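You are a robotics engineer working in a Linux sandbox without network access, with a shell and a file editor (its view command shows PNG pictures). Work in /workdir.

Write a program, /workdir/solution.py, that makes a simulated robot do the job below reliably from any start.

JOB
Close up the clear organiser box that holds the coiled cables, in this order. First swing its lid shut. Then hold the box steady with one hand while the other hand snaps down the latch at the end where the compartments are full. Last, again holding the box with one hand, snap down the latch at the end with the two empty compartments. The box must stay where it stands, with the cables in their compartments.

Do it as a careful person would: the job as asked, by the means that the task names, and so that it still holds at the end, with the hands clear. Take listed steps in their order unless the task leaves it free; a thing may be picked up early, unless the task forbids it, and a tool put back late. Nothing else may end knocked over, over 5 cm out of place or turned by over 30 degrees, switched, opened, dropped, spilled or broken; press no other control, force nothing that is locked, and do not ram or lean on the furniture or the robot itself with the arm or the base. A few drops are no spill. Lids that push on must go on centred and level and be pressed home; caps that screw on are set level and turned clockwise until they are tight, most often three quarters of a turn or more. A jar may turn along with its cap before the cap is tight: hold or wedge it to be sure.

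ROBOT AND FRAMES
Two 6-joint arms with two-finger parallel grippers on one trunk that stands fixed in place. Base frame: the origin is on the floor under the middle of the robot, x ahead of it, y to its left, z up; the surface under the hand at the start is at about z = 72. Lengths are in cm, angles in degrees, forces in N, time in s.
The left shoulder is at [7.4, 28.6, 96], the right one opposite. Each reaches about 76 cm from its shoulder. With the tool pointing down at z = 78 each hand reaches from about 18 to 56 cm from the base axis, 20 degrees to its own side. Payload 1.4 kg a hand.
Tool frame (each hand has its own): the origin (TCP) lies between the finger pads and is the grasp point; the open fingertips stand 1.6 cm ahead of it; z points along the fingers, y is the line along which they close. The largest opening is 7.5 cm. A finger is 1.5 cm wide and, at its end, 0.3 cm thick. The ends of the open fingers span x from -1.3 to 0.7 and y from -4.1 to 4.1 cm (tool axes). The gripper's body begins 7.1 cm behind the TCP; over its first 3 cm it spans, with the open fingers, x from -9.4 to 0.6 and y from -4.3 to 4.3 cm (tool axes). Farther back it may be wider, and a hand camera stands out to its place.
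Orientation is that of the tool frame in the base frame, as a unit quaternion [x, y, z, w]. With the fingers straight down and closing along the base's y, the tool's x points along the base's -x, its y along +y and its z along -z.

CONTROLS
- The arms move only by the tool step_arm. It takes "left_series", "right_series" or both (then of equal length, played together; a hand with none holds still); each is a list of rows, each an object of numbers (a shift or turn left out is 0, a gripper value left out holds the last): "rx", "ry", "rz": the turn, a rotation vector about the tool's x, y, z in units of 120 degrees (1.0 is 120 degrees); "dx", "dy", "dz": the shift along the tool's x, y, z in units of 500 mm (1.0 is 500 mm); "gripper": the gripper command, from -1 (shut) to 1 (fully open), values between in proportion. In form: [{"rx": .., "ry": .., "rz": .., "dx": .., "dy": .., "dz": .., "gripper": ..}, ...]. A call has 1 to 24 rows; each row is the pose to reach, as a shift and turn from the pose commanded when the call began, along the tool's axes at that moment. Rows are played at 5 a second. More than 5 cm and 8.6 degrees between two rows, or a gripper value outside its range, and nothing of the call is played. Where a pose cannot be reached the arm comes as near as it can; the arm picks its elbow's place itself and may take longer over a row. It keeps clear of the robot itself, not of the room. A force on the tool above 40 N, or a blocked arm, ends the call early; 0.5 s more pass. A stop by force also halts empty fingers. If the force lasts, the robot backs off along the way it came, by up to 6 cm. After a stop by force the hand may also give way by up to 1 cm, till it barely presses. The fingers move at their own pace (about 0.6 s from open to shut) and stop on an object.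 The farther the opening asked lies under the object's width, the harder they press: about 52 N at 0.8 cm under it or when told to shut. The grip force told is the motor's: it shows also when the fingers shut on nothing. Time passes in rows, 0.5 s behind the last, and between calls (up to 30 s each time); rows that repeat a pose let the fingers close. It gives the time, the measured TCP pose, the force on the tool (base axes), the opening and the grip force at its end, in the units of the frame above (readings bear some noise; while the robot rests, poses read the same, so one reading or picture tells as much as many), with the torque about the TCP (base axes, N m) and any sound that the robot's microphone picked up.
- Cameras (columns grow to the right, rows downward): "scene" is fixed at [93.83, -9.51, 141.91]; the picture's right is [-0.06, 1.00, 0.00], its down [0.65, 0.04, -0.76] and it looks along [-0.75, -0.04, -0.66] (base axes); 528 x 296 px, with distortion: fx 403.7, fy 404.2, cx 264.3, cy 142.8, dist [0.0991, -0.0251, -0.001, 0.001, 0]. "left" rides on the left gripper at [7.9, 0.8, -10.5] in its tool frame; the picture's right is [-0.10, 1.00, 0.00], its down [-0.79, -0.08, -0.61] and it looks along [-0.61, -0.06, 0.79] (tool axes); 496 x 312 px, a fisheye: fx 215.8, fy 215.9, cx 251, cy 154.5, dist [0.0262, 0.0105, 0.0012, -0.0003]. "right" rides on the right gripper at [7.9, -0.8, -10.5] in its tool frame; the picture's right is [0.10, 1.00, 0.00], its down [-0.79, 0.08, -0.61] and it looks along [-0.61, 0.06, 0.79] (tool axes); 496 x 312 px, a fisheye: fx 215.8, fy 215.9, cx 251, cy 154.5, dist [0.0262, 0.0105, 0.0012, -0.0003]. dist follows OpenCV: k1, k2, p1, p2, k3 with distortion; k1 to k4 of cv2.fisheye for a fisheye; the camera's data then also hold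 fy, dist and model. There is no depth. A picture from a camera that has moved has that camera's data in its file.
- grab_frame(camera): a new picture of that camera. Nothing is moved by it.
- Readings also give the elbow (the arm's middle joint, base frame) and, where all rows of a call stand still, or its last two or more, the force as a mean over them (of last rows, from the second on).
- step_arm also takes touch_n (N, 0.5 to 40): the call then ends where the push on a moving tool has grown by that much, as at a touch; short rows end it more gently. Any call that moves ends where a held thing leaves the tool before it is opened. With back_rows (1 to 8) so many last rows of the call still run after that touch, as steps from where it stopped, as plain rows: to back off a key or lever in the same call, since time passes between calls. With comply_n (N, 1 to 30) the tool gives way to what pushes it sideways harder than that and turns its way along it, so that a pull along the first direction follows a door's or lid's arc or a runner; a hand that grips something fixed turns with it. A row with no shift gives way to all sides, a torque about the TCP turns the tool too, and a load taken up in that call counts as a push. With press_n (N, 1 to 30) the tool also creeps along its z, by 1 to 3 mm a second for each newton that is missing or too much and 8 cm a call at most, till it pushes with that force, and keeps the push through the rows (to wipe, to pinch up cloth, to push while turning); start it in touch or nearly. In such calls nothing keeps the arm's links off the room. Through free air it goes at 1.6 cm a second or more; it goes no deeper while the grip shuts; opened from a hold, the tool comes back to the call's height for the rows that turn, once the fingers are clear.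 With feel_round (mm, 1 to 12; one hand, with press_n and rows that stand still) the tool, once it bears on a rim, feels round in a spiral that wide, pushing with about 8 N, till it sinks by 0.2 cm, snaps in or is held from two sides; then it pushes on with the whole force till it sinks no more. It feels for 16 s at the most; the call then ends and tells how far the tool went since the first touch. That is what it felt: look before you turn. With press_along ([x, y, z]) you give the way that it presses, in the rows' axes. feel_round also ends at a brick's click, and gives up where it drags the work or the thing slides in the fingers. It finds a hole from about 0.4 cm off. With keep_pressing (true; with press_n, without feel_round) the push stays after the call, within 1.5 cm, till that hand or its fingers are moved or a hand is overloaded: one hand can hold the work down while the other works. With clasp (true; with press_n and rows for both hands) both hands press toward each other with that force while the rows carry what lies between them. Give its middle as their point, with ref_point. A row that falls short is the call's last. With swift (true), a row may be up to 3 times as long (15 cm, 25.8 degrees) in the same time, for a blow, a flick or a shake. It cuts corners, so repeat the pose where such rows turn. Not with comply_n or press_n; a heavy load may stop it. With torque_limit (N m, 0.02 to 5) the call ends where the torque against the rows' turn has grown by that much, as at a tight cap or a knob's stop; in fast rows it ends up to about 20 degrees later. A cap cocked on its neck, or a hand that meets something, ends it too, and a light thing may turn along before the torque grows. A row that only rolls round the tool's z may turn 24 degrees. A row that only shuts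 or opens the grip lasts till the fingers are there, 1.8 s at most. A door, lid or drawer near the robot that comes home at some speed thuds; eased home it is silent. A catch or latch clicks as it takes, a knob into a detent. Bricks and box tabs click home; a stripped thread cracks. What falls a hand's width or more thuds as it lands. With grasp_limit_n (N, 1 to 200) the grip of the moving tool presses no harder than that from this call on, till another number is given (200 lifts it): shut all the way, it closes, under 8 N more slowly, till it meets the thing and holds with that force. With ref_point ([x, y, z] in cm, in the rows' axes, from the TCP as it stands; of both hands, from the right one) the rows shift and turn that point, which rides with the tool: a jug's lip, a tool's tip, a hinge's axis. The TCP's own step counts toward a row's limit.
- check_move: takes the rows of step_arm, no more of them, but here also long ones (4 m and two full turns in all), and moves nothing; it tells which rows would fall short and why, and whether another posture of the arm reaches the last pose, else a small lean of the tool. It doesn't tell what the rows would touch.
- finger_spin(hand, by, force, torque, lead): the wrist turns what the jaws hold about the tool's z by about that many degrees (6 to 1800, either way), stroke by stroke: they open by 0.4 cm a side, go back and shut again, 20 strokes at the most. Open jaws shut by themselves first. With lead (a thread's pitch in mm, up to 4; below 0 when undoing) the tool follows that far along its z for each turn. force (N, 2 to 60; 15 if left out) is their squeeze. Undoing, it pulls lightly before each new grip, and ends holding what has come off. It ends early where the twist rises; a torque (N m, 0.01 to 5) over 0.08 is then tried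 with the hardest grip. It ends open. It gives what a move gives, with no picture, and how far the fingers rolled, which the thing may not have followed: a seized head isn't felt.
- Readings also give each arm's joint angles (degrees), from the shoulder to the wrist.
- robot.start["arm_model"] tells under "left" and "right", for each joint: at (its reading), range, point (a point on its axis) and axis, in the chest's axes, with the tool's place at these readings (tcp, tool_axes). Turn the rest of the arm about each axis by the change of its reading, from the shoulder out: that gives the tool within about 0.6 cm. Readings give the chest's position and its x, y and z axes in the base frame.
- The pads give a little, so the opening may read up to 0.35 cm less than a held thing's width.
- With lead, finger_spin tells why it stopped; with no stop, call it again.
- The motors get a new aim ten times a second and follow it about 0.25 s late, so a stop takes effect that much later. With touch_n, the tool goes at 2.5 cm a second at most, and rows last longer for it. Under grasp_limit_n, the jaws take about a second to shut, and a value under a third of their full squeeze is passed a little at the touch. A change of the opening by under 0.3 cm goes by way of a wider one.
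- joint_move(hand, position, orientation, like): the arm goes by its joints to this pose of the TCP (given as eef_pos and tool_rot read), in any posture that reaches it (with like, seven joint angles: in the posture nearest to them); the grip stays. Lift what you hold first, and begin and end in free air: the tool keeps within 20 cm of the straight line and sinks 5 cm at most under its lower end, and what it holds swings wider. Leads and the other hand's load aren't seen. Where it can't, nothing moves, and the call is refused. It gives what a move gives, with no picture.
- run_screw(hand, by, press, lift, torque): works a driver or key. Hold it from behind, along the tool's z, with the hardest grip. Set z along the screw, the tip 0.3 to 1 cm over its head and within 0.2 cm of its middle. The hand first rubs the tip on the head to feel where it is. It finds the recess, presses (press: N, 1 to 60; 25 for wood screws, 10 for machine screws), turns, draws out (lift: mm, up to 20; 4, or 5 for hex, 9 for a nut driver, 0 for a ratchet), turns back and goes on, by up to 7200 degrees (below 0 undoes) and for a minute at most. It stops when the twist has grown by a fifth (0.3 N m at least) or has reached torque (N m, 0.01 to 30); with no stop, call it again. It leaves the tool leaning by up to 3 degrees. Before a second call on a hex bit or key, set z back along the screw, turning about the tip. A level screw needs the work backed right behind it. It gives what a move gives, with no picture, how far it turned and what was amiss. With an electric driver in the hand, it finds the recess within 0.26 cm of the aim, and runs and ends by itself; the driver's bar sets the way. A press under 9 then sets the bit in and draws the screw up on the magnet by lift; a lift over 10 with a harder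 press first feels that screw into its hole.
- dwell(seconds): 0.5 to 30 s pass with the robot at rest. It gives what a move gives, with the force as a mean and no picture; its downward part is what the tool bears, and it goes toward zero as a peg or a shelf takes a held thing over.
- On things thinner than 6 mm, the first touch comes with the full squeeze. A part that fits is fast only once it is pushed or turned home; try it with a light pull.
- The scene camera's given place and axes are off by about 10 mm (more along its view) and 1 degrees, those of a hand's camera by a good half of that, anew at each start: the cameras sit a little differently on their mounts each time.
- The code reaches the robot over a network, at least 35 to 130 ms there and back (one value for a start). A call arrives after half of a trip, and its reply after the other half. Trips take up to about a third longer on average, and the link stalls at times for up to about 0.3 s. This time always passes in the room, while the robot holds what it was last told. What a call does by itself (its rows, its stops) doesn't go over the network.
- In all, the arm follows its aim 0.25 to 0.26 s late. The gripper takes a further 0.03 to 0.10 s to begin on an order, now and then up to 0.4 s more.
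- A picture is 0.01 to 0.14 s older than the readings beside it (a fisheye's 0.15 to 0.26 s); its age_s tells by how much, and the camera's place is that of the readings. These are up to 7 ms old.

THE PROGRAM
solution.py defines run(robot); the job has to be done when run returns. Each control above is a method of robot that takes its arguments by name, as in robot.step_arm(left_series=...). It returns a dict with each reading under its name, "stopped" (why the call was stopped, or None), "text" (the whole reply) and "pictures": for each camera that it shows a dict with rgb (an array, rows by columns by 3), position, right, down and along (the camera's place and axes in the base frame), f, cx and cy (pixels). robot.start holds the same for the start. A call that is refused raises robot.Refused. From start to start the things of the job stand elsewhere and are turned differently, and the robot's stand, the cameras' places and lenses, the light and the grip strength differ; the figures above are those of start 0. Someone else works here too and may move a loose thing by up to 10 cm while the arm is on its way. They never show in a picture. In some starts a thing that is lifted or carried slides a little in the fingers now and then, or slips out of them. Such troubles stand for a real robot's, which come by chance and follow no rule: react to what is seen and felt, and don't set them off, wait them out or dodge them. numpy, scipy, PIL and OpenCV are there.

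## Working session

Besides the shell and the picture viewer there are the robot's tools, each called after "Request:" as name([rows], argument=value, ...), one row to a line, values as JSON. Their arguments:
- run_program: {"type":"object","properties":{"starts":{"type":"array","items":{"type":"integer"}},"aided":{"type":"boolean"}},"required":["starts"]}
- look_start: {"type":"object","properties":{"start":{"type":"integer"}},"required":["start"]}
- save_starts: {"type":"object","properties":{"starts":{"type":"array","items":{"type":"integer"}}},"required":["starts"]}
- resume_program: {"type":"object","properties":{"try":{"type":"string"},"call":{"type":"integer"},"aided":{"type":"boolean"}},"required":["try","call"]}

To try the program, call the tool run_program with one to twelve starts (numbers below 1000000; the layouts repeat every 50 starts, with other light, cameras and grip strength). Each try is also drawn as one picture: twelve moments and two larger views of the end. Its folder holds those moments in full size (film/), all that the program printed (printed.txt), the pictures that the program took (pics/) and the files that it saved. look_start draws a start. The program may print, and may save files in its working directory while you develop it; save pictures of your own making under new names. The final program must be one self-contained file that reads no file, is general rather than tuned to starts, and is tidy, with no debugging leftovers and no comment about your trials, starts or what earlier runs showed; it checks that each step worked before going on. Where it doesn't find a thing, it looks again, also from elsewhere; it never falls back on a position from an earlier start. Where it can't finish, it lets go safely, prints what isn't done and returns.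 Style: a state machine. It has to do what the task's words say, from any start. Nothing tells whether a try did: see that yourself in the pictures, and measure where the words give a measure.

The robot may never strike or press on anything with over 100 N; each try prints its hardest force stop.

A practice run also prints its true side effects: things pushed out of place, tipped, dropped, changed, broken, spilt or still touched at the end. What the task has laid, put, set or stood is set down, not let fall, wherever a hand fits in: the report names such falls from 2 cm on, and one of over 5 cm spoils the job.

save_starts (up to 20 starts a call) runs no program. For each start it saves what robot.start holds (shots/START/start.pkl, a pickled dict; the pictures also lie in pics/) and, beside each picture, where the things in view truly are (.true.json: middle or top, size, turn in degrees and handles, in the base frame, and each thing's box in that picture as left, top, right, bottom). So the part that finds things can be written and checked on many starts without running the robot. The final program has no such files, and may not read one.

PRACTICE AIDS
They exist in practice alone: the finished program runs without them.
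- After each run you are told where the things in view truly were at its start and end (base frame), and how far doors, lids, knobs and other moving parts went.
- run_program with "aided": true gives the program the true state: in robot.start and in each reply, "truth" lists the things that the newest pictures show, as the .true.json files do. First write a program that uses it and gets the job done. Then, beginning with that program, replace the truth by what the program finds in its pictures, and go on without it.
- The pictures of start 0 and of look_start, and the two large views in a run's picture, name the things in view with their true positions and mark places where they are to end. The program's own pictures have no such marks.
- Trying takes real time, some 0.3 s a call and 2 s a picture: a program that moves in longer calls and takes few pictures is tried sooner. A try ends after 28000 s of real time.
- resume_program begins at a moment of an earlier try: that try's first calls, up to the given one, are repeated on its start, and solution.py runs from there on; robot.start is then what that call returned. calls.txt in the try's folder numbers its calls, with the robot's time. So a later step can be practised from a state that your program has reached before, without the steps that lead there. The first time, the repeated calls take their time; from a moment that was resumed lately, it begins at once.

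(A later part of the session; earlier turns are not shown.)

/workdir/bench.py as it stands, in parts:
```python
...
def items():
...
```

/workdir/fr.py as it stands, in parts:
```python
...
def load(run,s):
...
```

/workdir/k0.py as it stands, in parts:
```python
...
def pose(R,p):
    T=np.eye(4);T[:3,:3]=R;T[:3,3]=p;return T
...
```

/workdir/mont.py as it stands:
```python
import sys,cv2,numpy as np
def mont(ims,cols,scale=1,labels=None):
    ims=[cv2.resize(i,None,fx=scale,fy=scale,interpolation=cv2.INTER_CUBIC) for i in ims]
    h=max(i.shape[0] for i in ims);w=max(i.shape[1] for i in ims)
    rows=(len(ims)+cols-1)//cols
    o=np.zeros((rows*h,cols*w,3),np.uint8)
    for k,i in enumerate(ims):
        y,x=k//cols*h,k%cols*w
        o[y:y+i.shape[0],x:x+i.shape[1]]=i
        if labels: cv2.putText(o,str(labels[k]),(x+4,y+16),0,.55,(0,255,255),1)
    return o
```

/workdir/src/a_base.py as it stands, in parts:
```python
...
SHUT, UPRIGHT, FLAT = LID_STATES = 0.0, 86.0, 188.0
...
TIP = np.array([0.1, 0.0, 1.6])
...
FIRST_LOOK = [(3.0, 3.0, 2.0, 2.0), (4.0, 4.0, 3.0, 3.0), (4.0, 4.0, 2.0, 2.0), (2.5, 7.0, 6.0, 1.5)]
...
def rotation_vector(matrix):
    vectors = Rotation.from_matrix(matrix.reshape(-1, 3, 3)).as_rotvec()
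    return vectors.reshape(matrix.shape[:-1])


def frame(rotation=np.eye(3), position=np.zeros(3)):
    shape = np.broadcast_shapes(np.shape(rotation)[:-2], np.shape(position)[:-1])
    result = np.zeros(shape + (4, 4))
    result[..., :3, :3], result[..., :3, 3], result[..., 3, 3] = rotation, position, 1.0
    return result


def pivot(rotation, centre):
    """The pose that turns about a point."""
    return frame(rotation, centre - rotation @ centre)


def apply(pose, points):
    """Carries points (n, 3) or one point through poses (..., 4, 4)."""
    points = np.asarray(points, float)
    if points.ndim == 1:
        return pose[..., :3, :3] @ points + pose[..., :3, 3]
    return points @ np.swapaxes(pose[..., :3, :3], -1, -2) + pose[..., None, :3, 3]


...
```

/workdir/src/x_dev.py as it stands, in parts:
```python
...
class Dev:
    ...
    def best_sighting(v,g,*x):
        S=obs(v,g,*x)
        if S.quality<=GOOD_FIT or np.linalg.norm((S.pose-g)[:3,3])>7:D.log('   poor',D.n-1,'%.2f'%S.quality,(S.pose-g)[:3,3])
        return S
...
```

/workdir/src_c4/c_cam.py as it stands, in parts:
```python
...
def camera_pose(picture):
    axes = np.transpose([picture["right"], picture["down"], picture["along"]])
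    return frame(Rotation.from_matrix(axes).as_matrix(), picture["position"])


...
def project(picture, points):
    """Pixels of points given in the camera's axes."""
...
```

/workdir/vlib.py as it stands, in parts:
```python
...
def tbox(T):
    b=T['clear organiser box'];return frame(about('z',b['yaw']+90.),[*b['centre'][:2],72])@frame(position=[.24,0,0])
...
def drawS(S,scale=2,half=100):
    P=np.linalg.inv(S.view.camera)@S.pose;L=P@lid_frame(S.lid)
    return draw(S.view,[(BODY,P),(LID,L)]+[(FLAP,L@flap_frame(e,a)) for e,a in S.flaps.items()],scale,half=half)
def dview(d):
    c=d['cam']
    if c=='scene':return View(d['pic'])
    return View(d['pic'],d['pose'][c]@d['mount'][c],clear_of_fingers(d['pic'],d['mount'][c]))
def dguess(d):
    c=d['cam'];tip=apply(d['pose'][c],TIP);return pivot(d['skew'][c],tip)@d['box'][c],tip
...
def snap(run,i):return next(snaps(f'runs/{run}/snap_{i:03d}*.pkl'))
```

View /workdir/v/a.png

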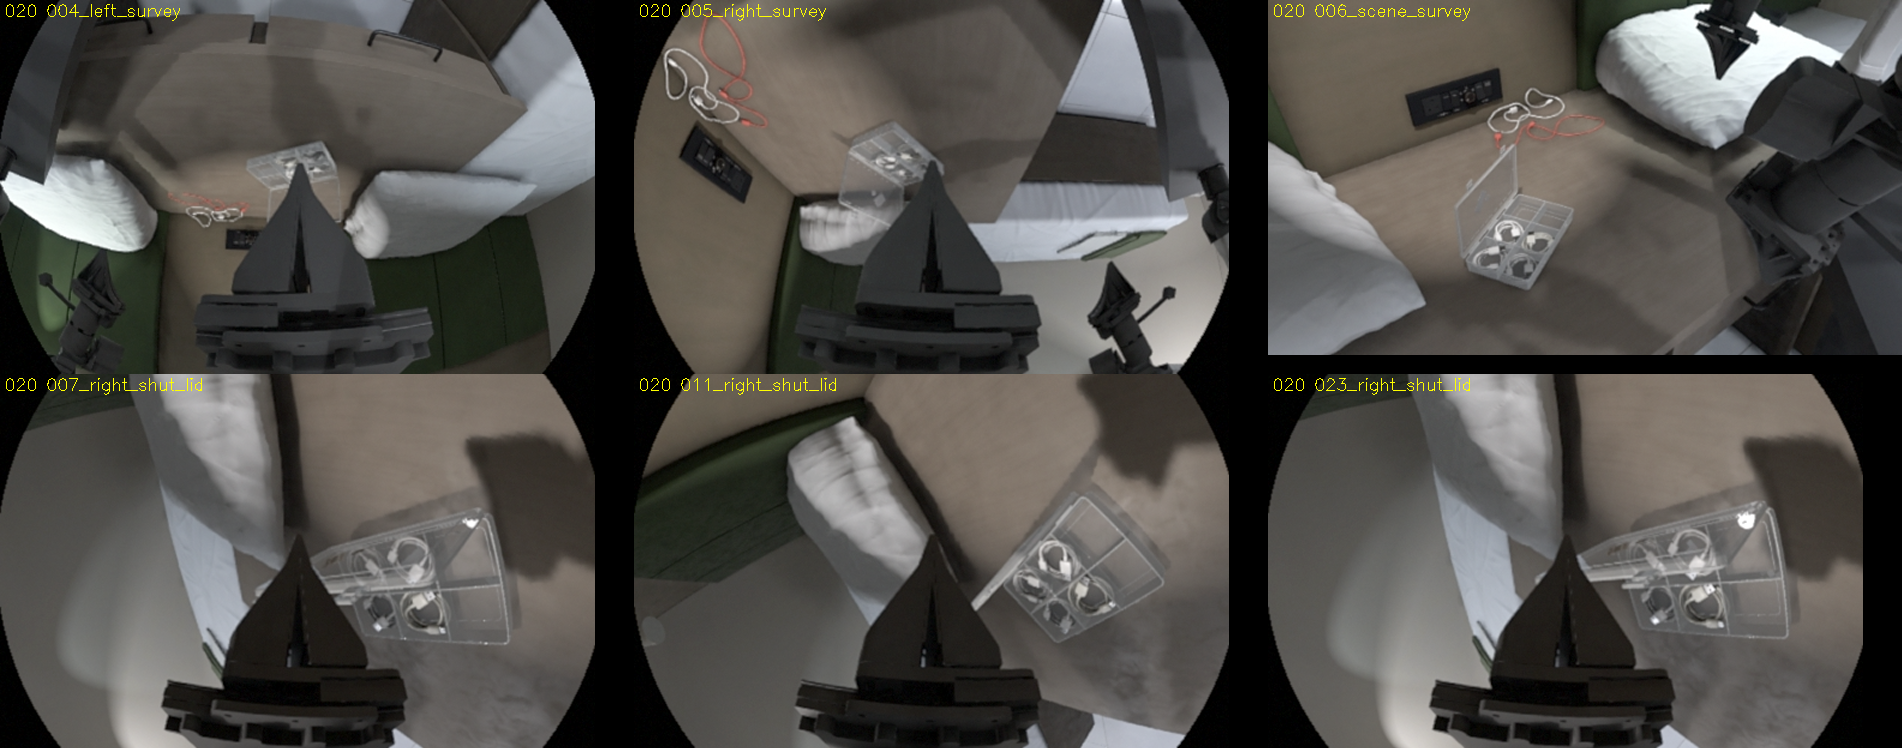

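```bash
cd /workdir; grep "   survey" runs/020_start19/log.txt | head -4 | cut -c1-220; cat > t23.py <<'E'
from vlib import *
ims=[]
for i in (7,11,23,27,35,43):
    d=snap('020_start19',i);v=dview(d);g,tip=dguess(d)
    T=tbox(d['truth'])
    for nm,gg in (('guess',g),('true',T)):
        S=best_sighting(v,gg,tip,FIRST_LOOK,UPRIGHT,d['flaps'])
        sk=S.pose[:3,:3]@T[:3,:3].T
        b=pivot(sk.T,tip)@S.pose
        print(i,nm,'q %.2f'%S.quality,'lid %.0f'%S.lid,'shift',(S.pose-gg)[:3,3],'skew',np.degrees(rotation_vector(sk)),'box-true',(b-T)[:3,3])
        ims.append(drawS(S,2,120))
cv2.imwrite('v/a.png',mont(ims,4,1))
E
python t23.py
```

```text
   survey [70.8 -8.4] -22 q0.42 u0.10 fl0.24 f0.19 | [74.7 -3.2] -16 q0.23 u0.07 fl0.07 f0.02 | [69.4 -7.2] -15 q0.53 u0.71 fl0.10 f0.46 |
   survey [72.  -7.8] -15 q0.30 u0.17 fl0.32 f0.00 | [72.5 -6.1] -19 q0.35 u0.23 fl0.07 f0.17 | [69.4 -7.2] -15 q0.54 u0.71 fl0.11 f0.46 |
   survey [68.2 -7. ] -17 q0.42 u0.40 fl0.19 f0.30 | [74.6 -2. ] -21 q0.41 u0.22 fl0.08 f0.13 | [69.4 -7.2] -15 q0.53 u0.71 fl0.11 f0.45 |
   survey [70.7 -8.4] -22 q0.43 u0.10 fl0.29 f0.20 | [74.7 -3.2] -16 q0.23 u0.09 fl0.09 f0.03 | [69.4 -7.1] -15 q0.53 u0.72 fl0.11 f0.45 |
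7 guess q 0.29 lid 86 shift [2.56 8.79 0.39] skew [-0.01  0.72 -1.68] box-true [4.61 5.27 0.34]
7 true q 0.29 lid 87 shift [4.59 5.33 1.24] skew [ 2.28 -0.17 -1.39] box-true [4.27 4.23 0.84]
11 guess q 0.39 lid 89 shift [1.83 8.28 3.84] skew [ 8.81 -5.22 -2.58] box-true [1.12 1.28 1.79]
11 true q 0.40 lid 89 shift [3.89 4.83 3.99] skew [ 7.92 -5.78 -2.56] box-true [0.9  1.52 2.24]
23 guess q 0.34 lid 86 shift [1.71 5.91 6.76] skew [ 4.11 -7.2  -1.69] box-true [0.96 1.06 7.11]
23 true q 0.34 lid 86 shift [3.5  2.58 6.77] skew [ 4.11 -7.26 -1.66] box-true [0.95 1.05 7.12]
27 guess q 0.30 lid 88 shift [-0.2   6.94  1.79] skew [ 7.2  -4.26 -3.05] box-true [-0.64  0.57  0.4 ]
27 true q 0.32 lid 89 shift [1.94 3.74 2.01] skew [ 4.92 -4.99 -2.54] box-true [-0.79  1.42  1.27]
35 guess q 0.34 lid 86 shift [1.48 6.01 6.18] skew [ 4.28 -6.27 -1.77] box-true [0.88 0.97 6.4 ]
35 true q 0.34 lid 86 shift [3.22 2.61 6.18] skew [ 4.22 -6.28 -1.78] box-true [0.88 0.97 6.41]
43 guess q 0.34 lid 88 shift [-0.11  7.62  1.9 ] skew [ 5.32 -4.92 -2.71] box-true [-0.85  1.76  0.94]
43 true q 0.34 lid 88 shift [1.91 4.32 1.75] skew [ 5.17 -5.21 -2.2 ] box-true [-0.85  1.96  0.85]
```

View /workdir/v/a.png

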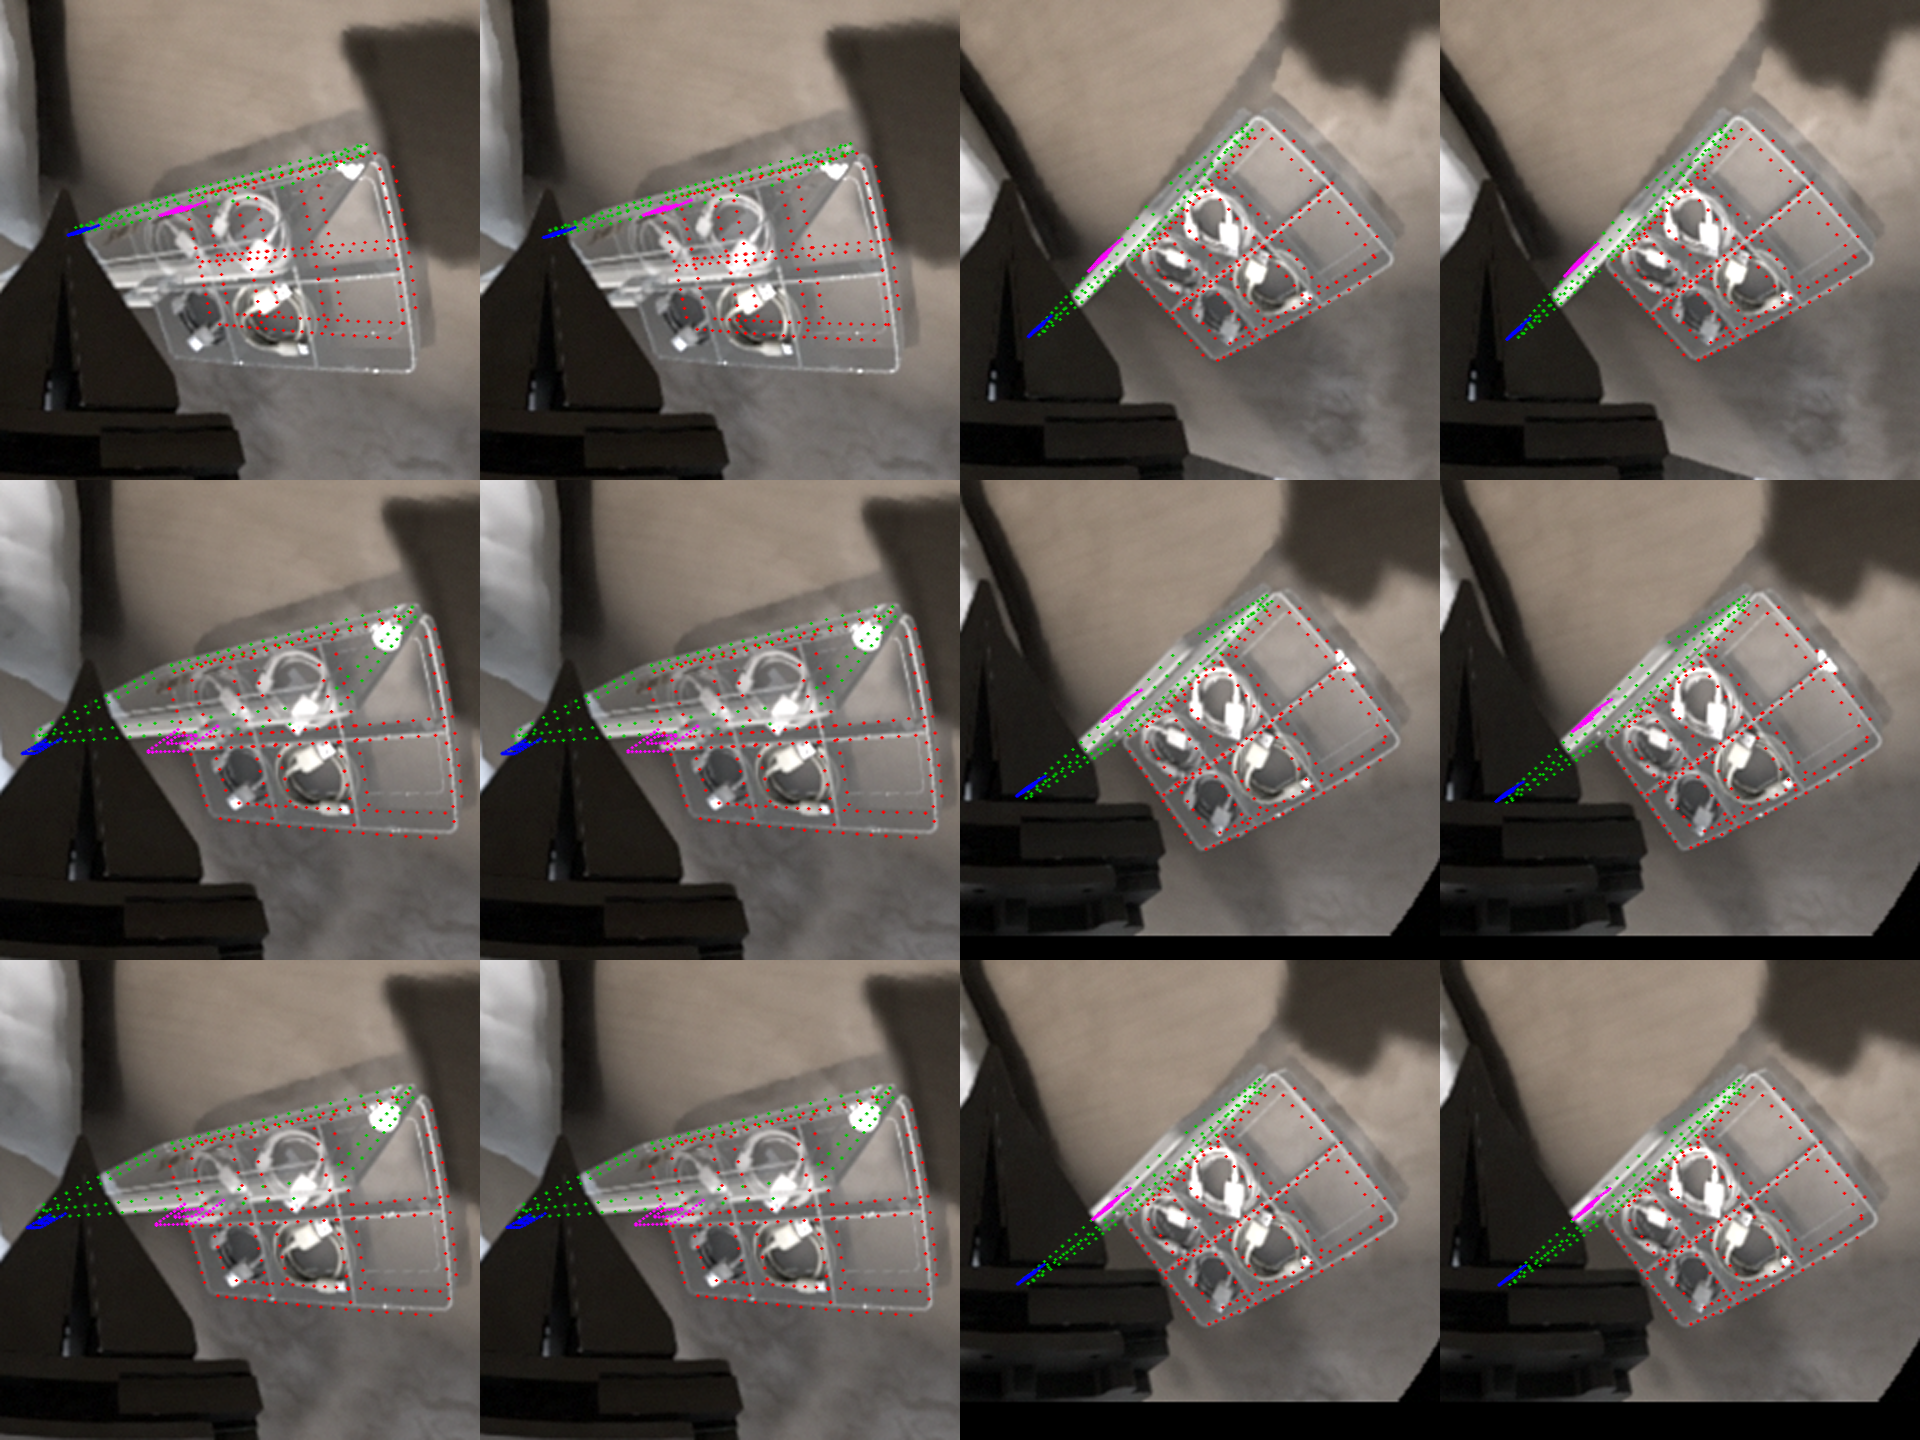

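```bash
cd /workdir; cat > t24.py <<'E'
from vlib import *
for i in (7,11,15,23,27,35,43):
    d=snap('020_start19',i);v=dview(d);g,tip=dguess(d)
    T=tbox(d['truth']);Ti=np.linalg.inv(T)
    c=d['cam']
    print(i,'tip in true box',apply(Ti,tip),'cam',apply(Ti,v.camera[:3,3]),'joints',np.degrees(d['joints'][c]).round(0),'age',d['pic'].get('age_s'))
    best=max((best_sighting(v,T@frame(position=[0,0,z]),tip,FIRST_LOOK,UPRIGHT,d['flaps']) for z in (0,3,6)),key=lambda s:s.found)
    P=np.linalg.inv(best.pose)
    print('    fit q %.2f'%best.quality,'tip',apply(P,tip),'cam',apply(P,v.camera[:3,3]),'lid',round(best.lid), 'skew',np.degrees(rotation_vector(best.pose[:3,:3]@T[:3,:3].T)))
print(np.linalg.inv(d['pose'][c])@camera_pose(d['pic']));print(d['mount'][c])
E
python t24.py
```

```text
7 tip in true box [10.45 -2.98 25.6 ] cam [  9.23 -15.94  31.97] joints [ 16.  64.  35.  22.  77. -98.] age 0.181
    fit q 0.29 tip [ 7.42 -8.16 24.76] cam [  6.46 -20.88  31.62] lid 87 skew [ 2.29 -0.16 -1.4 ]
11 tip in true box [ 10.12 -10.58  25.54] cam [  4.06 -22.57  30.97] joints [ 15.  58.  39.  27.  93. -73.] age 0.193
    fit q 0.40 tip [  9.64 -12.28  23.29] cam [  4.51 -23.47  30.93] lid 89 skew [ 7.92 -5.78 -2.56]
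15 tip in true box [ 10.21 -10.48  25.44] cam [  8.78 -22.39  33.57] joints [  12.   59.   36.   36.   79. -100.] age 0.187
    fit q 0.29 tip [  9.95 -12.98  16.95] cam [ 10.46 -24.92  25.14] lid 88 skew [-2.73 -9.74 -2.36]
23 tip in true box [ 9.78 -2.46 25.58] cam [  8.83 -15.43  31.96] joints [ 17.  62.  37.  21.  76. -98.] age 0.193
    fit q 0.34 tip [ 9.18 -3.71 18.42] cam [  9.35 -15.98  26.12] lid 87 skew [ 4.04 -7.38 -1.69]
27 tip in true box [ 10.11 -10.35  25.22] cam [  1.83 -20.4   31.58] joints [ 19.  59.  43.  19. 109. -78.] age 0.162
    fit q 0.32 tip [ 11.27 -11.38  24.15] cam [  3.88 -20.96  32.11] lid 89 skew [ 5.35 -5.13 -2.58]
35 tip in true box [ 9.77 -2.64 25.6 ] cam [  8.77 -15.6   31.99] joints [ 17.  62.  38.  20.  76. -98.] age 0.187
    fit q 0.35 tip [ 9.23 -3.79 19.16] cam [  9.28 -16.06  26.86] lid 86 skew [ 4.22 -6.51 -1.81]
43 tip in true box [ 10.23 -11.07  24.69] cam [  1.84 -20.95  31.16] joints [ 19.  59.  44.  19. 110. -78.] age 0.175
    fit q 0.34 tip [ 11.52 -12.51  23.79] cam [  4.03 -21.95  31.83] lid 88 skew [ 5.41 -4.97 -2.75]
[[  0.1   -0.79  -0.61   7.97]
 [  1.     0.08   0.06  -0.83]
 [  0.    -0.61   0.79 -10.55]
 [  0.     0.     0.     1.  ]]
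[[  0.1   -0.78  -0.61   8.16]
 [  1.     0.07   0.06  -0.58]
 [ -0.    -0.62   0.79 -10.43]
 [  0.     0.     0.     1.  ]]
```

```bash
cd /workdir; ls runs/020_start19 runs/020_start19/film | head -90 | tr '\n' ' '; grep -n "" runs/020_start19/calls.txt | sed -n 14,30p | cut -c1-330; python - <<'E'
from vlib import *
for i in (7,11,15,23):
    d=snap('020_start19',i);c=d['cam']
    print((np.linalg.inv(d['pose'][c])@camera_pose(d['pic']))[:3,3],d['pose'][c][:3,3])
E
```

```text
runs/020_start19: calls.txt film film.png log.txt pics printed.txt snap_000_left_prepare.pkl snap_001_left_prepare.pkl snap_002_right_prepare.pkl snap_003_right_prepare.pkl snap_004_left_survey.pkl snap_005_right_survey.pkl snap_006_scene_survey.pkl snap_007_right_shut_lid.pkl snap_008_left_survey.pkl snap_009_right_survey.pkl snap_010_scene_survey.pkl snap_011_right_shut_lid.pkl snap_012_left_survey.pkl snap_013_right_survey.pkl snap_014_scene_survey.pkl snap_015_right_shut_lid.pkl snap_016_left_survey.pkl snap_017_right_survey.pkl snap_018_scene_survey.pkl snap_019_right_shut_lid.pkl snap_020_left_survey.pkl snap_021_right_survey.pkl snap_022_scene_survey.pkl snap_023_right_shut_lid.pkl snap_024_left_survey.pkl snap_025_right_survey.pkl snap_026_scene_survey.pkl snap_027_right_shut_lid.pkl snap_028_left_survey.pkl snap_029_right_survey.pkl snap_030_scene_survey.pkl snap_031_right_shut_lid.pkl snap_032_left_survey.pkl snap_033_right_survey.pkl snap_034_scene_survey.pkl snap_035_right_shut_lid.pkl snap_036_left_survey.pkl snap_037_right_survey.pkl snap_038_scene_survey.pkl snap_039_right_shut_lid.pkl snap_040_left_survey.pkl snap_041_right_survey.pkl snap_042_scene_survey.pkl snap_043_right_shut_lid.pkl solution.py  runs/020_start19/film: 00_0s.png 01_17s.png 02_38s.png 03_59s.png 04_79s.png 05_100s.png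 06_123s.png 07_145s.png 08_166s.png 09_190s.png 10_211s.png 11_231s.png 14:14 16.6 s step_arm
15:15 17.4 s joint_move
16:16 18.2 s joint_move
17:17 19.3 s dwell
18:18 19.4 s grab_frame
19:19 20.5 s dwell
20:20 20.6 s grab_frame
21:21 20.8 s grab_frame
22:22 30.6 s joint_move
23:23 31.7 s dwell
24:24 31.9 s grab_frame
25:25 37.5 s joint_move
26:26 39.2 s joint_move
27:27 40.3 s dwell
28:28 40.4 s grab_frame
29:29 41.5 s dwell
30:30 41.7 s grab_frame
[  7.9   -0.66 -10.54] [ 75.61 -10.09  98.38]
[  7.95  -0.74 -10.53] [ 73.27 -16.88  98.46]
[  7.91  -0.75 -10.55] [ 73.52 -17.08  98.45]
[  7.89  -0.68 -10.55] [75.11 -9.43 98.36]
```

```bash
cd /workdir; cp -r src src_c5; cat > solution.py <<'E'
import pickle
def run(robot):
    out=[]
    for k in range(2):
        r=robot.dwell(seconds=2.0);print(r['text'])
        for c in('right','scene','left'):
            g=robot.grab_frame(camera=c);out.append((c,g['pictures'][c],{k:v for k,v in r.items() if k!='pictures'},g.get('truth')))
    pickle.dump(out,open('out.pkl','wb'))
E
grep -h "see " runs/01[6-9]*/log.txt runs/020*/log.txt | sed 's/.*see//' | tr -s ' ' | awk '{print}' | cut -c1-140 | grep -v "lid 0 \|lid -0 " | head -30
```

```text
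 7 right q 0.45 lid 85 chg [-0.36 1.54 1.66] vs true [-0.21 -0.45 1.66] skew [ 3.3 -1.9 -3.6] tilt 30
 7 right q 0.36 lid 86 chg [-0.42 0.29 0.7 ] vs true [ 0.2 -0.59 0.7 ] skew [ 1. -0.6 -0.2] tilt 30
 7 left q 0.47 lid 86 chg [-0.4 -0.59 0.83] vs true [-0.04 -0.24 0.83] skew [-0.3 -1.6 -0.9] tilt 35
 7 left q 0.55 lid 89 chg [ 0.54 -1.05 0.38] vs true [-1. -0.2 0.38] skew [-0.9 -3.5 1.2] tilt 30
 the box where it was
 the box where it was
 the box where it was
 the box where it was
 the box where it was
 the box where it was
 the box where it was
 the box where it was
 the box where it was
 the box where it was
 7 right q 0.36 lid 87 chg [-0.65 0.24 1.15] vs true [-0.06 -0.57 1.15] skew [ 0.8 -1.3 0.2] tilt 30
 the box where it was
 7 left q 0.52 lid 88 u0.44 chg [-3.65 0.42 0.68] vs true [-1.02 -0.61 0.68] skew [-0.3 -2.1 -0.3] tilt 35
 7 right q 0.39 lid 84 u0.41 chg [-0.36 -0.38 2.37] vs true [ 0.27 -0.48 2.37] skew [ 4.7 0.3 -1.5] tilt 45
 the box where it was
 the box where it was
 the box where it was
 the box where it was
 the box where it was
 the box where it was
 the box where it was
 the box where it was
 the box where it was
 the box where it was
 7 left q 0.56 lid 90 u0.65 chg [ 0.26 -0.86 0.75] vs true [-1.35 0.01 0.75] skew [-1.6 -4.8 1.1] tilt 30
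 the box where it was
```

Request:
resume_program(try="020_start19", call=24, aided=true)

```text
start 19: the program ran to its end; ended at 38 s after 8 calls; force stops 0; side effects: none; picture: runs/021_start19/film.png
truly, at the start (base frame, cm): organiser box lid middle [74.0, -5.6, 81.3], turned to 86.2 degrees (shut 0.0, open 200.0); clear organiser box middle [67.3, -3.8, 73.3], turned -105.0 degrees; right bench drawer middle [31.5, -24.2, 59.3], slid to 0.0 (shut 0.0, open 36.0)
truly, at the end (base frame, cm): organiser box lid middle [74.0, -5.6, 81.3], turned to 86.2 degrees (shut 0.0, open 200.0); clear organiser box middle [67.3, -3.8, 73.3], turned -105.0 degrees; right organiser box latch middle [71.8, -10.8, 88.7], turned to 88.0 degrees (shut 0.0, open 110.0); back middle coiled white cable small plug middle [72.1, -3.0, 73.5], turned 28.0 degrees; back middle coiled white cable wide plug middle [69.1, -4.7, 73.3], turned 27.0 degrees; back middle coiled white cable middle [70.7, -4.9, 72.8]; back left coiled white cable wide plug middle [71.9, 0.3, 73.7], turned 111.0 degrees; coiled ivory cable wide plug middle [66.0, -3.7, 73.4], turned -169.0 degrees; back left coiled white cable middle [72.5, 2.1, 72.7]; coiled ivory cable middle [64.4, -2.8, 72.7]; back left coiled white cable small plug middle [71.1, 3.9, 73.4], turned 109.0 degrees; coiled ivory cable small plug middle [61.9, -3.3, 73.4], turned 161.0 degrees; front left coiled white cable small plug middle [68.0, 4.9, 73.4], turned 20.0 degrees; front left coiled white cable middle [66.3, 3.2, 72.7]; front left coiled white cable wide plug middle [64.7, 4.0, 73.4], turned 15.0 degrees; socket switch middle [94.0, -39.0, 82.0], turned to -7.0 degrees (shut -7.0, open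 7.0)
truly, parts that move: organiser box lid turns from 0 (shut) to 200 (open) degrees: 86.2 at the start, 86.2 to 86.2 on the way, 86.2 at the end; right bench drawer slides from 0 (shut) to 360 (open) mm: 0 at the start, 0 to 0 on the way, 0 at the end; socket switch turns from -7 (shut) to 7 (open) degrees: -7 at the start, -7 to -7 on the way, -7 at the end; right organiser box latch turns from 0 (shut) to 110 (open) degrees: 88 at the start, 88 to 88 on the way, 88 at the end
t: 34.5
left_eef_pos: [32.43, 24.5, 101.43]
left_tool_rot: [0.289, 0.923, -0.076, 0.244]
left_wrist_force: [1.0, -0.3, 0.5]
left_mean force: [0.66, -0.77, 0.59]
left_moment: [0.06, -0.01, 0.07]
left_gripper_width: 0.0
left_finger_force: 35.7
left_joint angles: [7.6, -16.1, 0.0, 112.4, 56.9, 77.0, -24.1]
left_elbow: [0.65, 30.79, 121.14]
right_eef_pos: [75.61, -10.08, 98.6]
right_tool_rot: [0.753, -0.419, 0.249, -0.442]
right_wrist_force: [-14.1, -3.5, -2.8]
right_mean force: [-14.14, -4.26, -2.03]
right_moment: [0.02, -0.09, 0.03]
right_gripper_width: 0.01
right_finger_force: 40.2
right_joint angles: [16.3, 63.9, 0.0, 33.6, 22.3, 76.8, -97.7]
right_elbow: [30.57, -22.93, 107.4]
chest position: [0.01, 0.01, 96.01]
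chest axes: [[1.0, 0.0, 0.0], [0.0, 1.0, 0.0], [0.0, 0.0, 1.0]]
t: 37.4
left_eef_pos: [32.43, 24.51, 101.43]
left_tool_rot: [0.289, 0.923, -0.076, 0.244]
left_wrist_force: [-0.1, -0.5, 0.0]
left_mean force: [0.47, -0.83, 0.7]
left_moment: [0.04, 0.01, 0.01]
left_gripper_width: 0.0
left_finger_force: 35.8
left_joint angles: [7.6, -16.1, 0.0, 112.4, 56.9, 77.0, -24.1]
left_elbow: [0.65, 30.79, 121.14]
right_eef_pos: [75.61, -10.07, 98.62]
right_tool_rot: [0.753, -0.419, 0.25, -0.442]
right_wrist_force: [-12.7, -3.6, -1.5]
right_mean force: [-13.05, -3.94, -1.76]
right_moment: [0.04, -0.1, -0.01]
right_gripper_width: 0.01
right_finger_force: 40.6
right_joint angles: [16.3, 64.0, 0.0, 33.5, 22.3, 76.8, -97.7]
right_elbow: [30.57, -22.93, 107.4]
chest position: [0.01, 0.01, 96.01]
chest axes: [[1.0, 0.0, 0.0], [0.0, 1.0, 0.0], [0.0, 0.0, 1.0]]
```

```bash
cd /workdir; python - <<'E'
from vlib import *
o=pickle.load(open('runs/021_start19/out.pkl','rb'))
ims=[]
for c,p,r,t in o[:3]+o[3:4]:
    im=(255*(p['rgb'][:,:,::-1]/255.)**.75).astype(np.uint8)
    im=cv2.resize(im,None,fx=2,fy=2,interpolation=cv2.INTER_CUBIC)
    if c!='right':
        P=frame(Rotation.from_quat(r['right_tool_rot']).as_matrix(),r['right_eef_pos'])
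        for q in (TIP,[0,0,-7],[7.9,-.8,-10.5]):
            px=project(p,apply(np.linalg.inv(camera_pose(p)),apply(P,q)));cv2.circle(im,tuple((px*2).astype(int).tolist()),4,(0,0,255),-1)
    ims.append(im)
cv2.imwrite('v/a.png',mont(ims,2,1))
E
```

```text
(no output)
```

View /workdir/v/a.png

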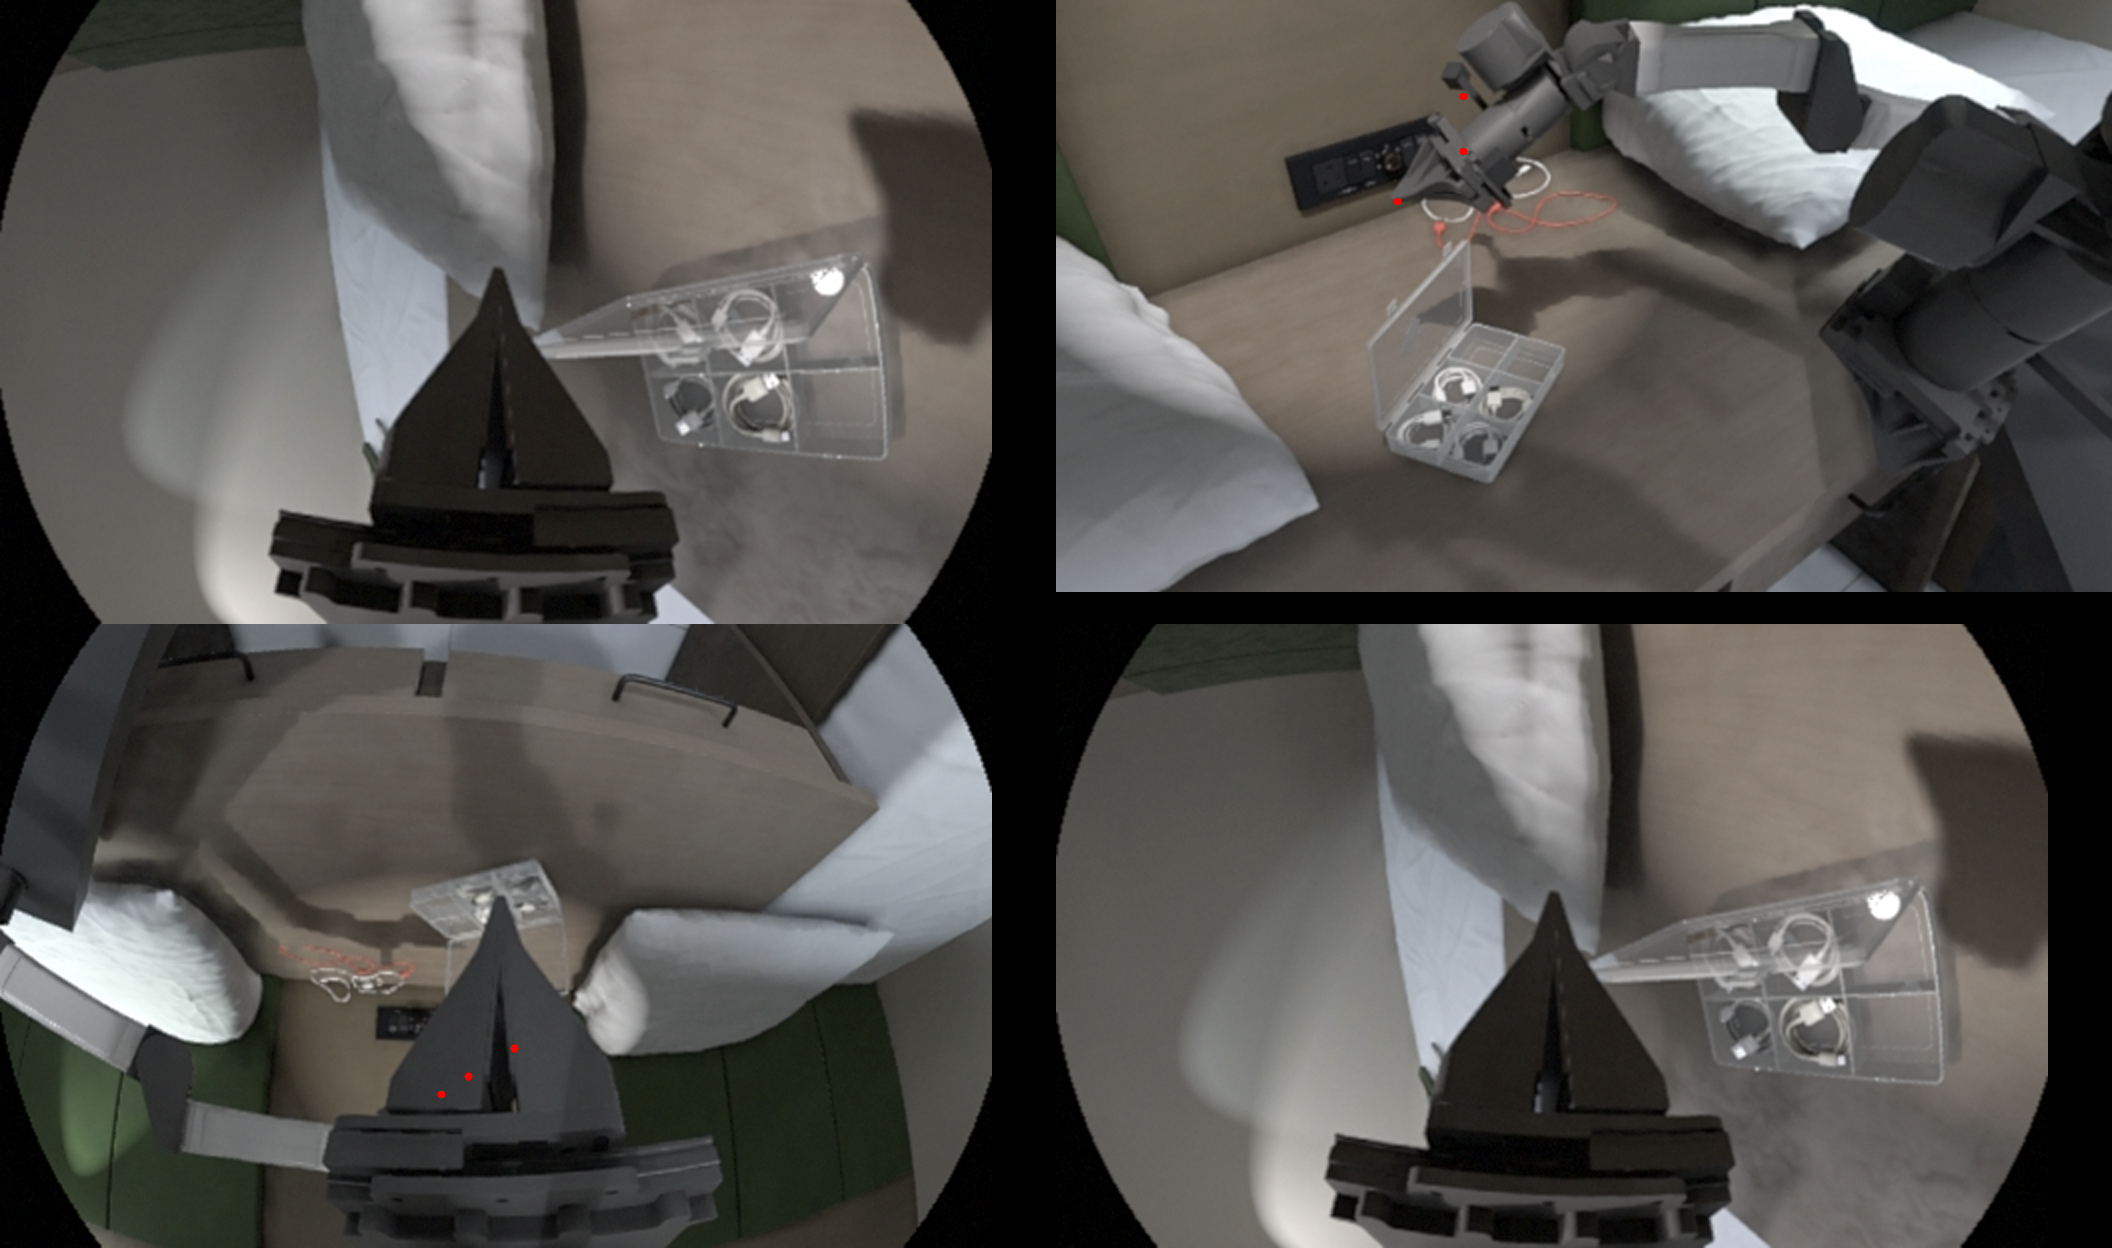

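```bash
cd /workdir; cat > t24.py <<'E'
from vlib import *
ims=[]
for i in (7,11,15,19,23,27,31,43):
    d=snap('020_start19',i);v=dview(d);g,tip=dguess(d)
    T=tbox(d['truth']);Ti=np.linalg.inv(T)
    c=d['cam']
    print(i,'tip in true box',apply(Ti,tip),'cam',apply(Ti,v.camera[:3,3]),'joints',np.degrees(d['joints'][c]).round(0))
    best=best_sighting(v,T,tip,[(8,8,1,1),(12,12,1,1),(8,8,2,2),(12,12,2,2),(8,8,3,3)]*2,UPRIGHT,d['flaps'])
    P=np.linalg.inv(best.pose)
    print('    fit q %.2f'%best.quality,'tip',apply(P,tip),'cam',apply(P,v.camera[:3,3]),'lid',round(best.lid), 'skew',np.degrees(rotation_vector(best.pose[:3,:3]@T[:3,:3].T)))
    ims.append(drawS(best,2,120))
cv2.imwrite('v/a.png',mont(ims,4,1))
E
python t24.py
```

```text
7 tip in true box [10.45 -2.98 25.6 ] cam [  9.23 -15.94  31.97] joints [ 16.  64.  35.  22.  77. -98.]
    fit q 0.30 tip [ 7.46 -0.28 27.73] cam [  6.5  -10.15  38.3 ] lid 87 skew [20.16 -5.33 -1.38]
11 tip in true box [ 10.12 -10.58  25.54] cam [  4.06 -22.57  30.97] joints [ 15.  58.  39.  27.  93. -73.]
    fit q 0.40 tip [  9.57 -12.07  23.72] cam [  4.42 -23.16  31.49] lid 89 skew [ 8.8  -5.72 -2.62]
15 tip in true box [ 10.21 -10.48  25.44] cam [  8.78 -22.39  33.57] joints [  12.   59.   36.   36.   79. -100.]
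    fit q 0.33 tip [ 10.79 -10.44  21.99] cam [ 11.75 -20.36  32.51] lid 88 skew [  9.16 -13.04  -3.69]
19 tip in true box [ 10.43 -11.06  25.61] cam [  2.88 -22.85  29.34] joints [ 14.  62.  29.  33.  93. -58.]
    fit q 0.15 tip [ 10.46 -10.8   26.24] cam [  6.5  -21.35  35.35] lid 84 skew [ 11.7  -22.93  -7.1 ]
23 tip in true box [ 9.78 -2.46 25.58] cam [  8.83 -15.43  31.96] joints [ 17.  62.  37.  21.  76. -98.]
    fit q 0.32 tip [13.18 -7.01 26.88] cam [ 14.34 -19.52  34.1 ] lid 82 skew [  0.18 -14.34  -2.07]
27 tip in true box [ 10.11 -10.35  25.22] cam [  1.83 -20.4   31.58] joints [ 19.  59.  43.  19. 109. -78.]
    fit q 0.33 tip [ 11.75 -11.1   23.91] cam [  4.57 -20.67  32.09] lid 90 skew [ 5.46 -6.32 -2.96]
31 tip in true box [ 10.57 -10.9   26.28] cam [  3.01 -22.76  29.77] joints [ 14.  62.  29.  32.  92. -58.]
    fit q 0.45 tip [  8.9  -12.86  15.83] cam [  2.83 -24.12  22.63] lid 88 skew [  6.2  -13.55  -2.19]
43 tip in true box [ 10.23 -11.07  24.69] cam [  1.84 -20.95  31.16] joints [ 19.  59.  44.  19. 110. -78.]
    fit q 0.34 tip [ 11.59 -12.49  23.8 ] cam [  4.12 -21.91  31.89] lid 88 skew [ 5.48 -5.17 -2.73]
```

View /workdir/v/a.png

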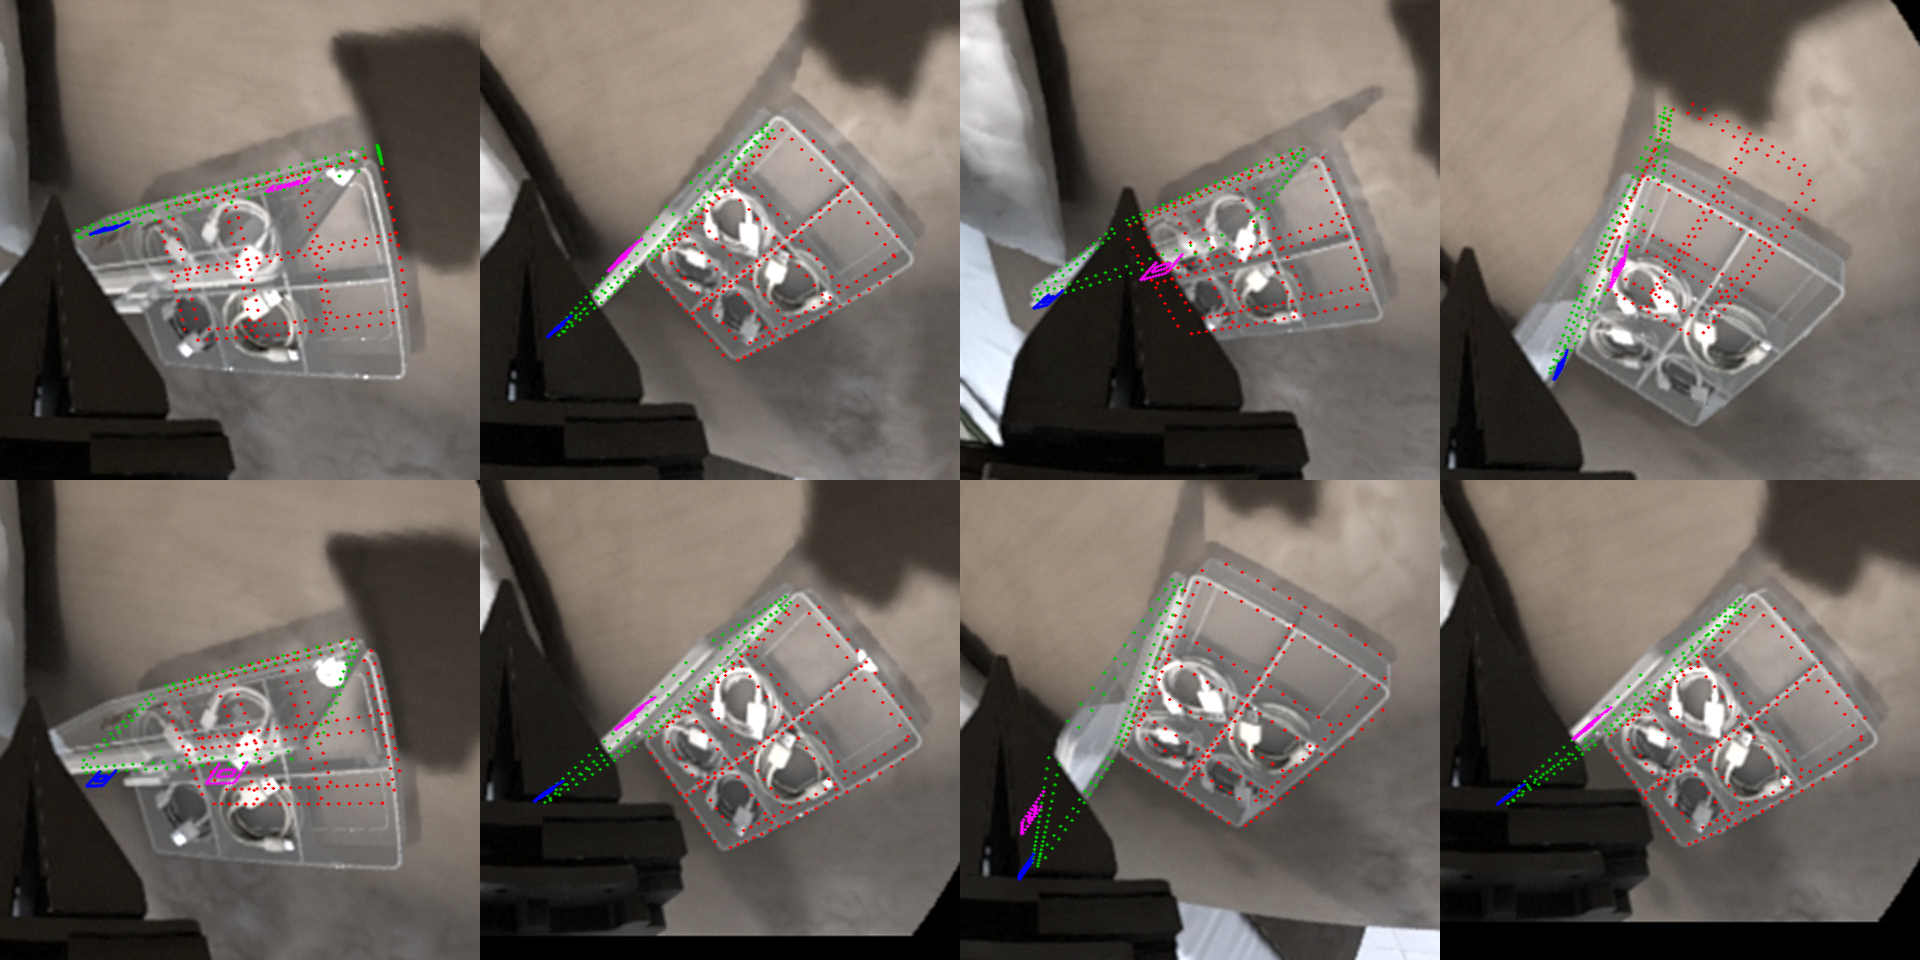

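```bash
cd /workdir; python - <<'E'
from vlib import *
d=snap('020_start19',31);P=d['pose']['right']
q=Rotation.from_matrix(P[:3,:3]).as_quat().round(4).tolist();print(P[:3,3],q,np.degrees(d['joints']['right']))
open('solution.py','w').write(f'''
import pickle
def run(robot):
    out=[]
    for back in (12,6,3,1.5,0):
        r=robot.joint_move(hand='right',position=[{P[0,3]:.2f}-back,{P[1,3]:.2f},{P[2,3]:.2f}],orientation={q},like=[14,62,0,35,32,92,-58])
        r=robot.dwell(seconds=1.0);print(r['right_eef_pos'],r['right_joint angles'],r['right_mean force'])
        for c in('right','scene'):
            g=robot.grab_frame(camera=c);out.append((c,g['pictures'][c],{{k:v for k,v in r.items() if k!='pictures'}},g.get('truth')))
    pickle.dump(out,open('out.pkl','wb'))
    print(robot.start.get('arm_model'))
''')
E
python - <<'E'
import pickle
s=pickle.load(open('/workdir/shots/0/start.pkl','rb'));print(s['arm_model']['right'])
E
```

```text
[ 73.61 -17.31  99.19] [-0.509, 0.716, -0.193, 0.437] [ 14.26  62.04  28.53  32.39  92.26 -57.77]
{'at': [6.05, 11.4, 0.0, 83.03, 85.34, 89.64, 6.03], 'range': [[-148.0, 173.0], [-88.0, 118.0], [0.0, 0.0], [2.0, 175.0], [-88.0, 88.0], [2.0, 178.0], [-118.0, 118.0]], 'point': [[6.0, -30.0, -4.09], [7.99, -29.79, 0.0], [7.99, -29.79, 0.0], [13.18, -29.24, 25.88], [37.93, -26.61, 29.97], [41.89, -26.2, 22.58], [37.97, -26.59, 19.04]], 'axis': [[0.0, 0.0, 1.0], [-0.1054, 0.9944, 0.0], [0.0, 0.0, 0.0], [-0.1054, 0.9944, 0.0], [-0.1054, 0.9944, 0.0], [-0.9944, -0.1054, -0.0041], [0.0034, 0.0067, -1.0]], 'slides': [False, False, False, False, False, False, False], 'tcp': [33.62, -26.5, 5.92], 'tool_axes': [[-1.0, -0.0003, -0.0034], [-0.0003, 1.0, 0.0067], [0.0034, 0.0067, -1.0]]}
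```

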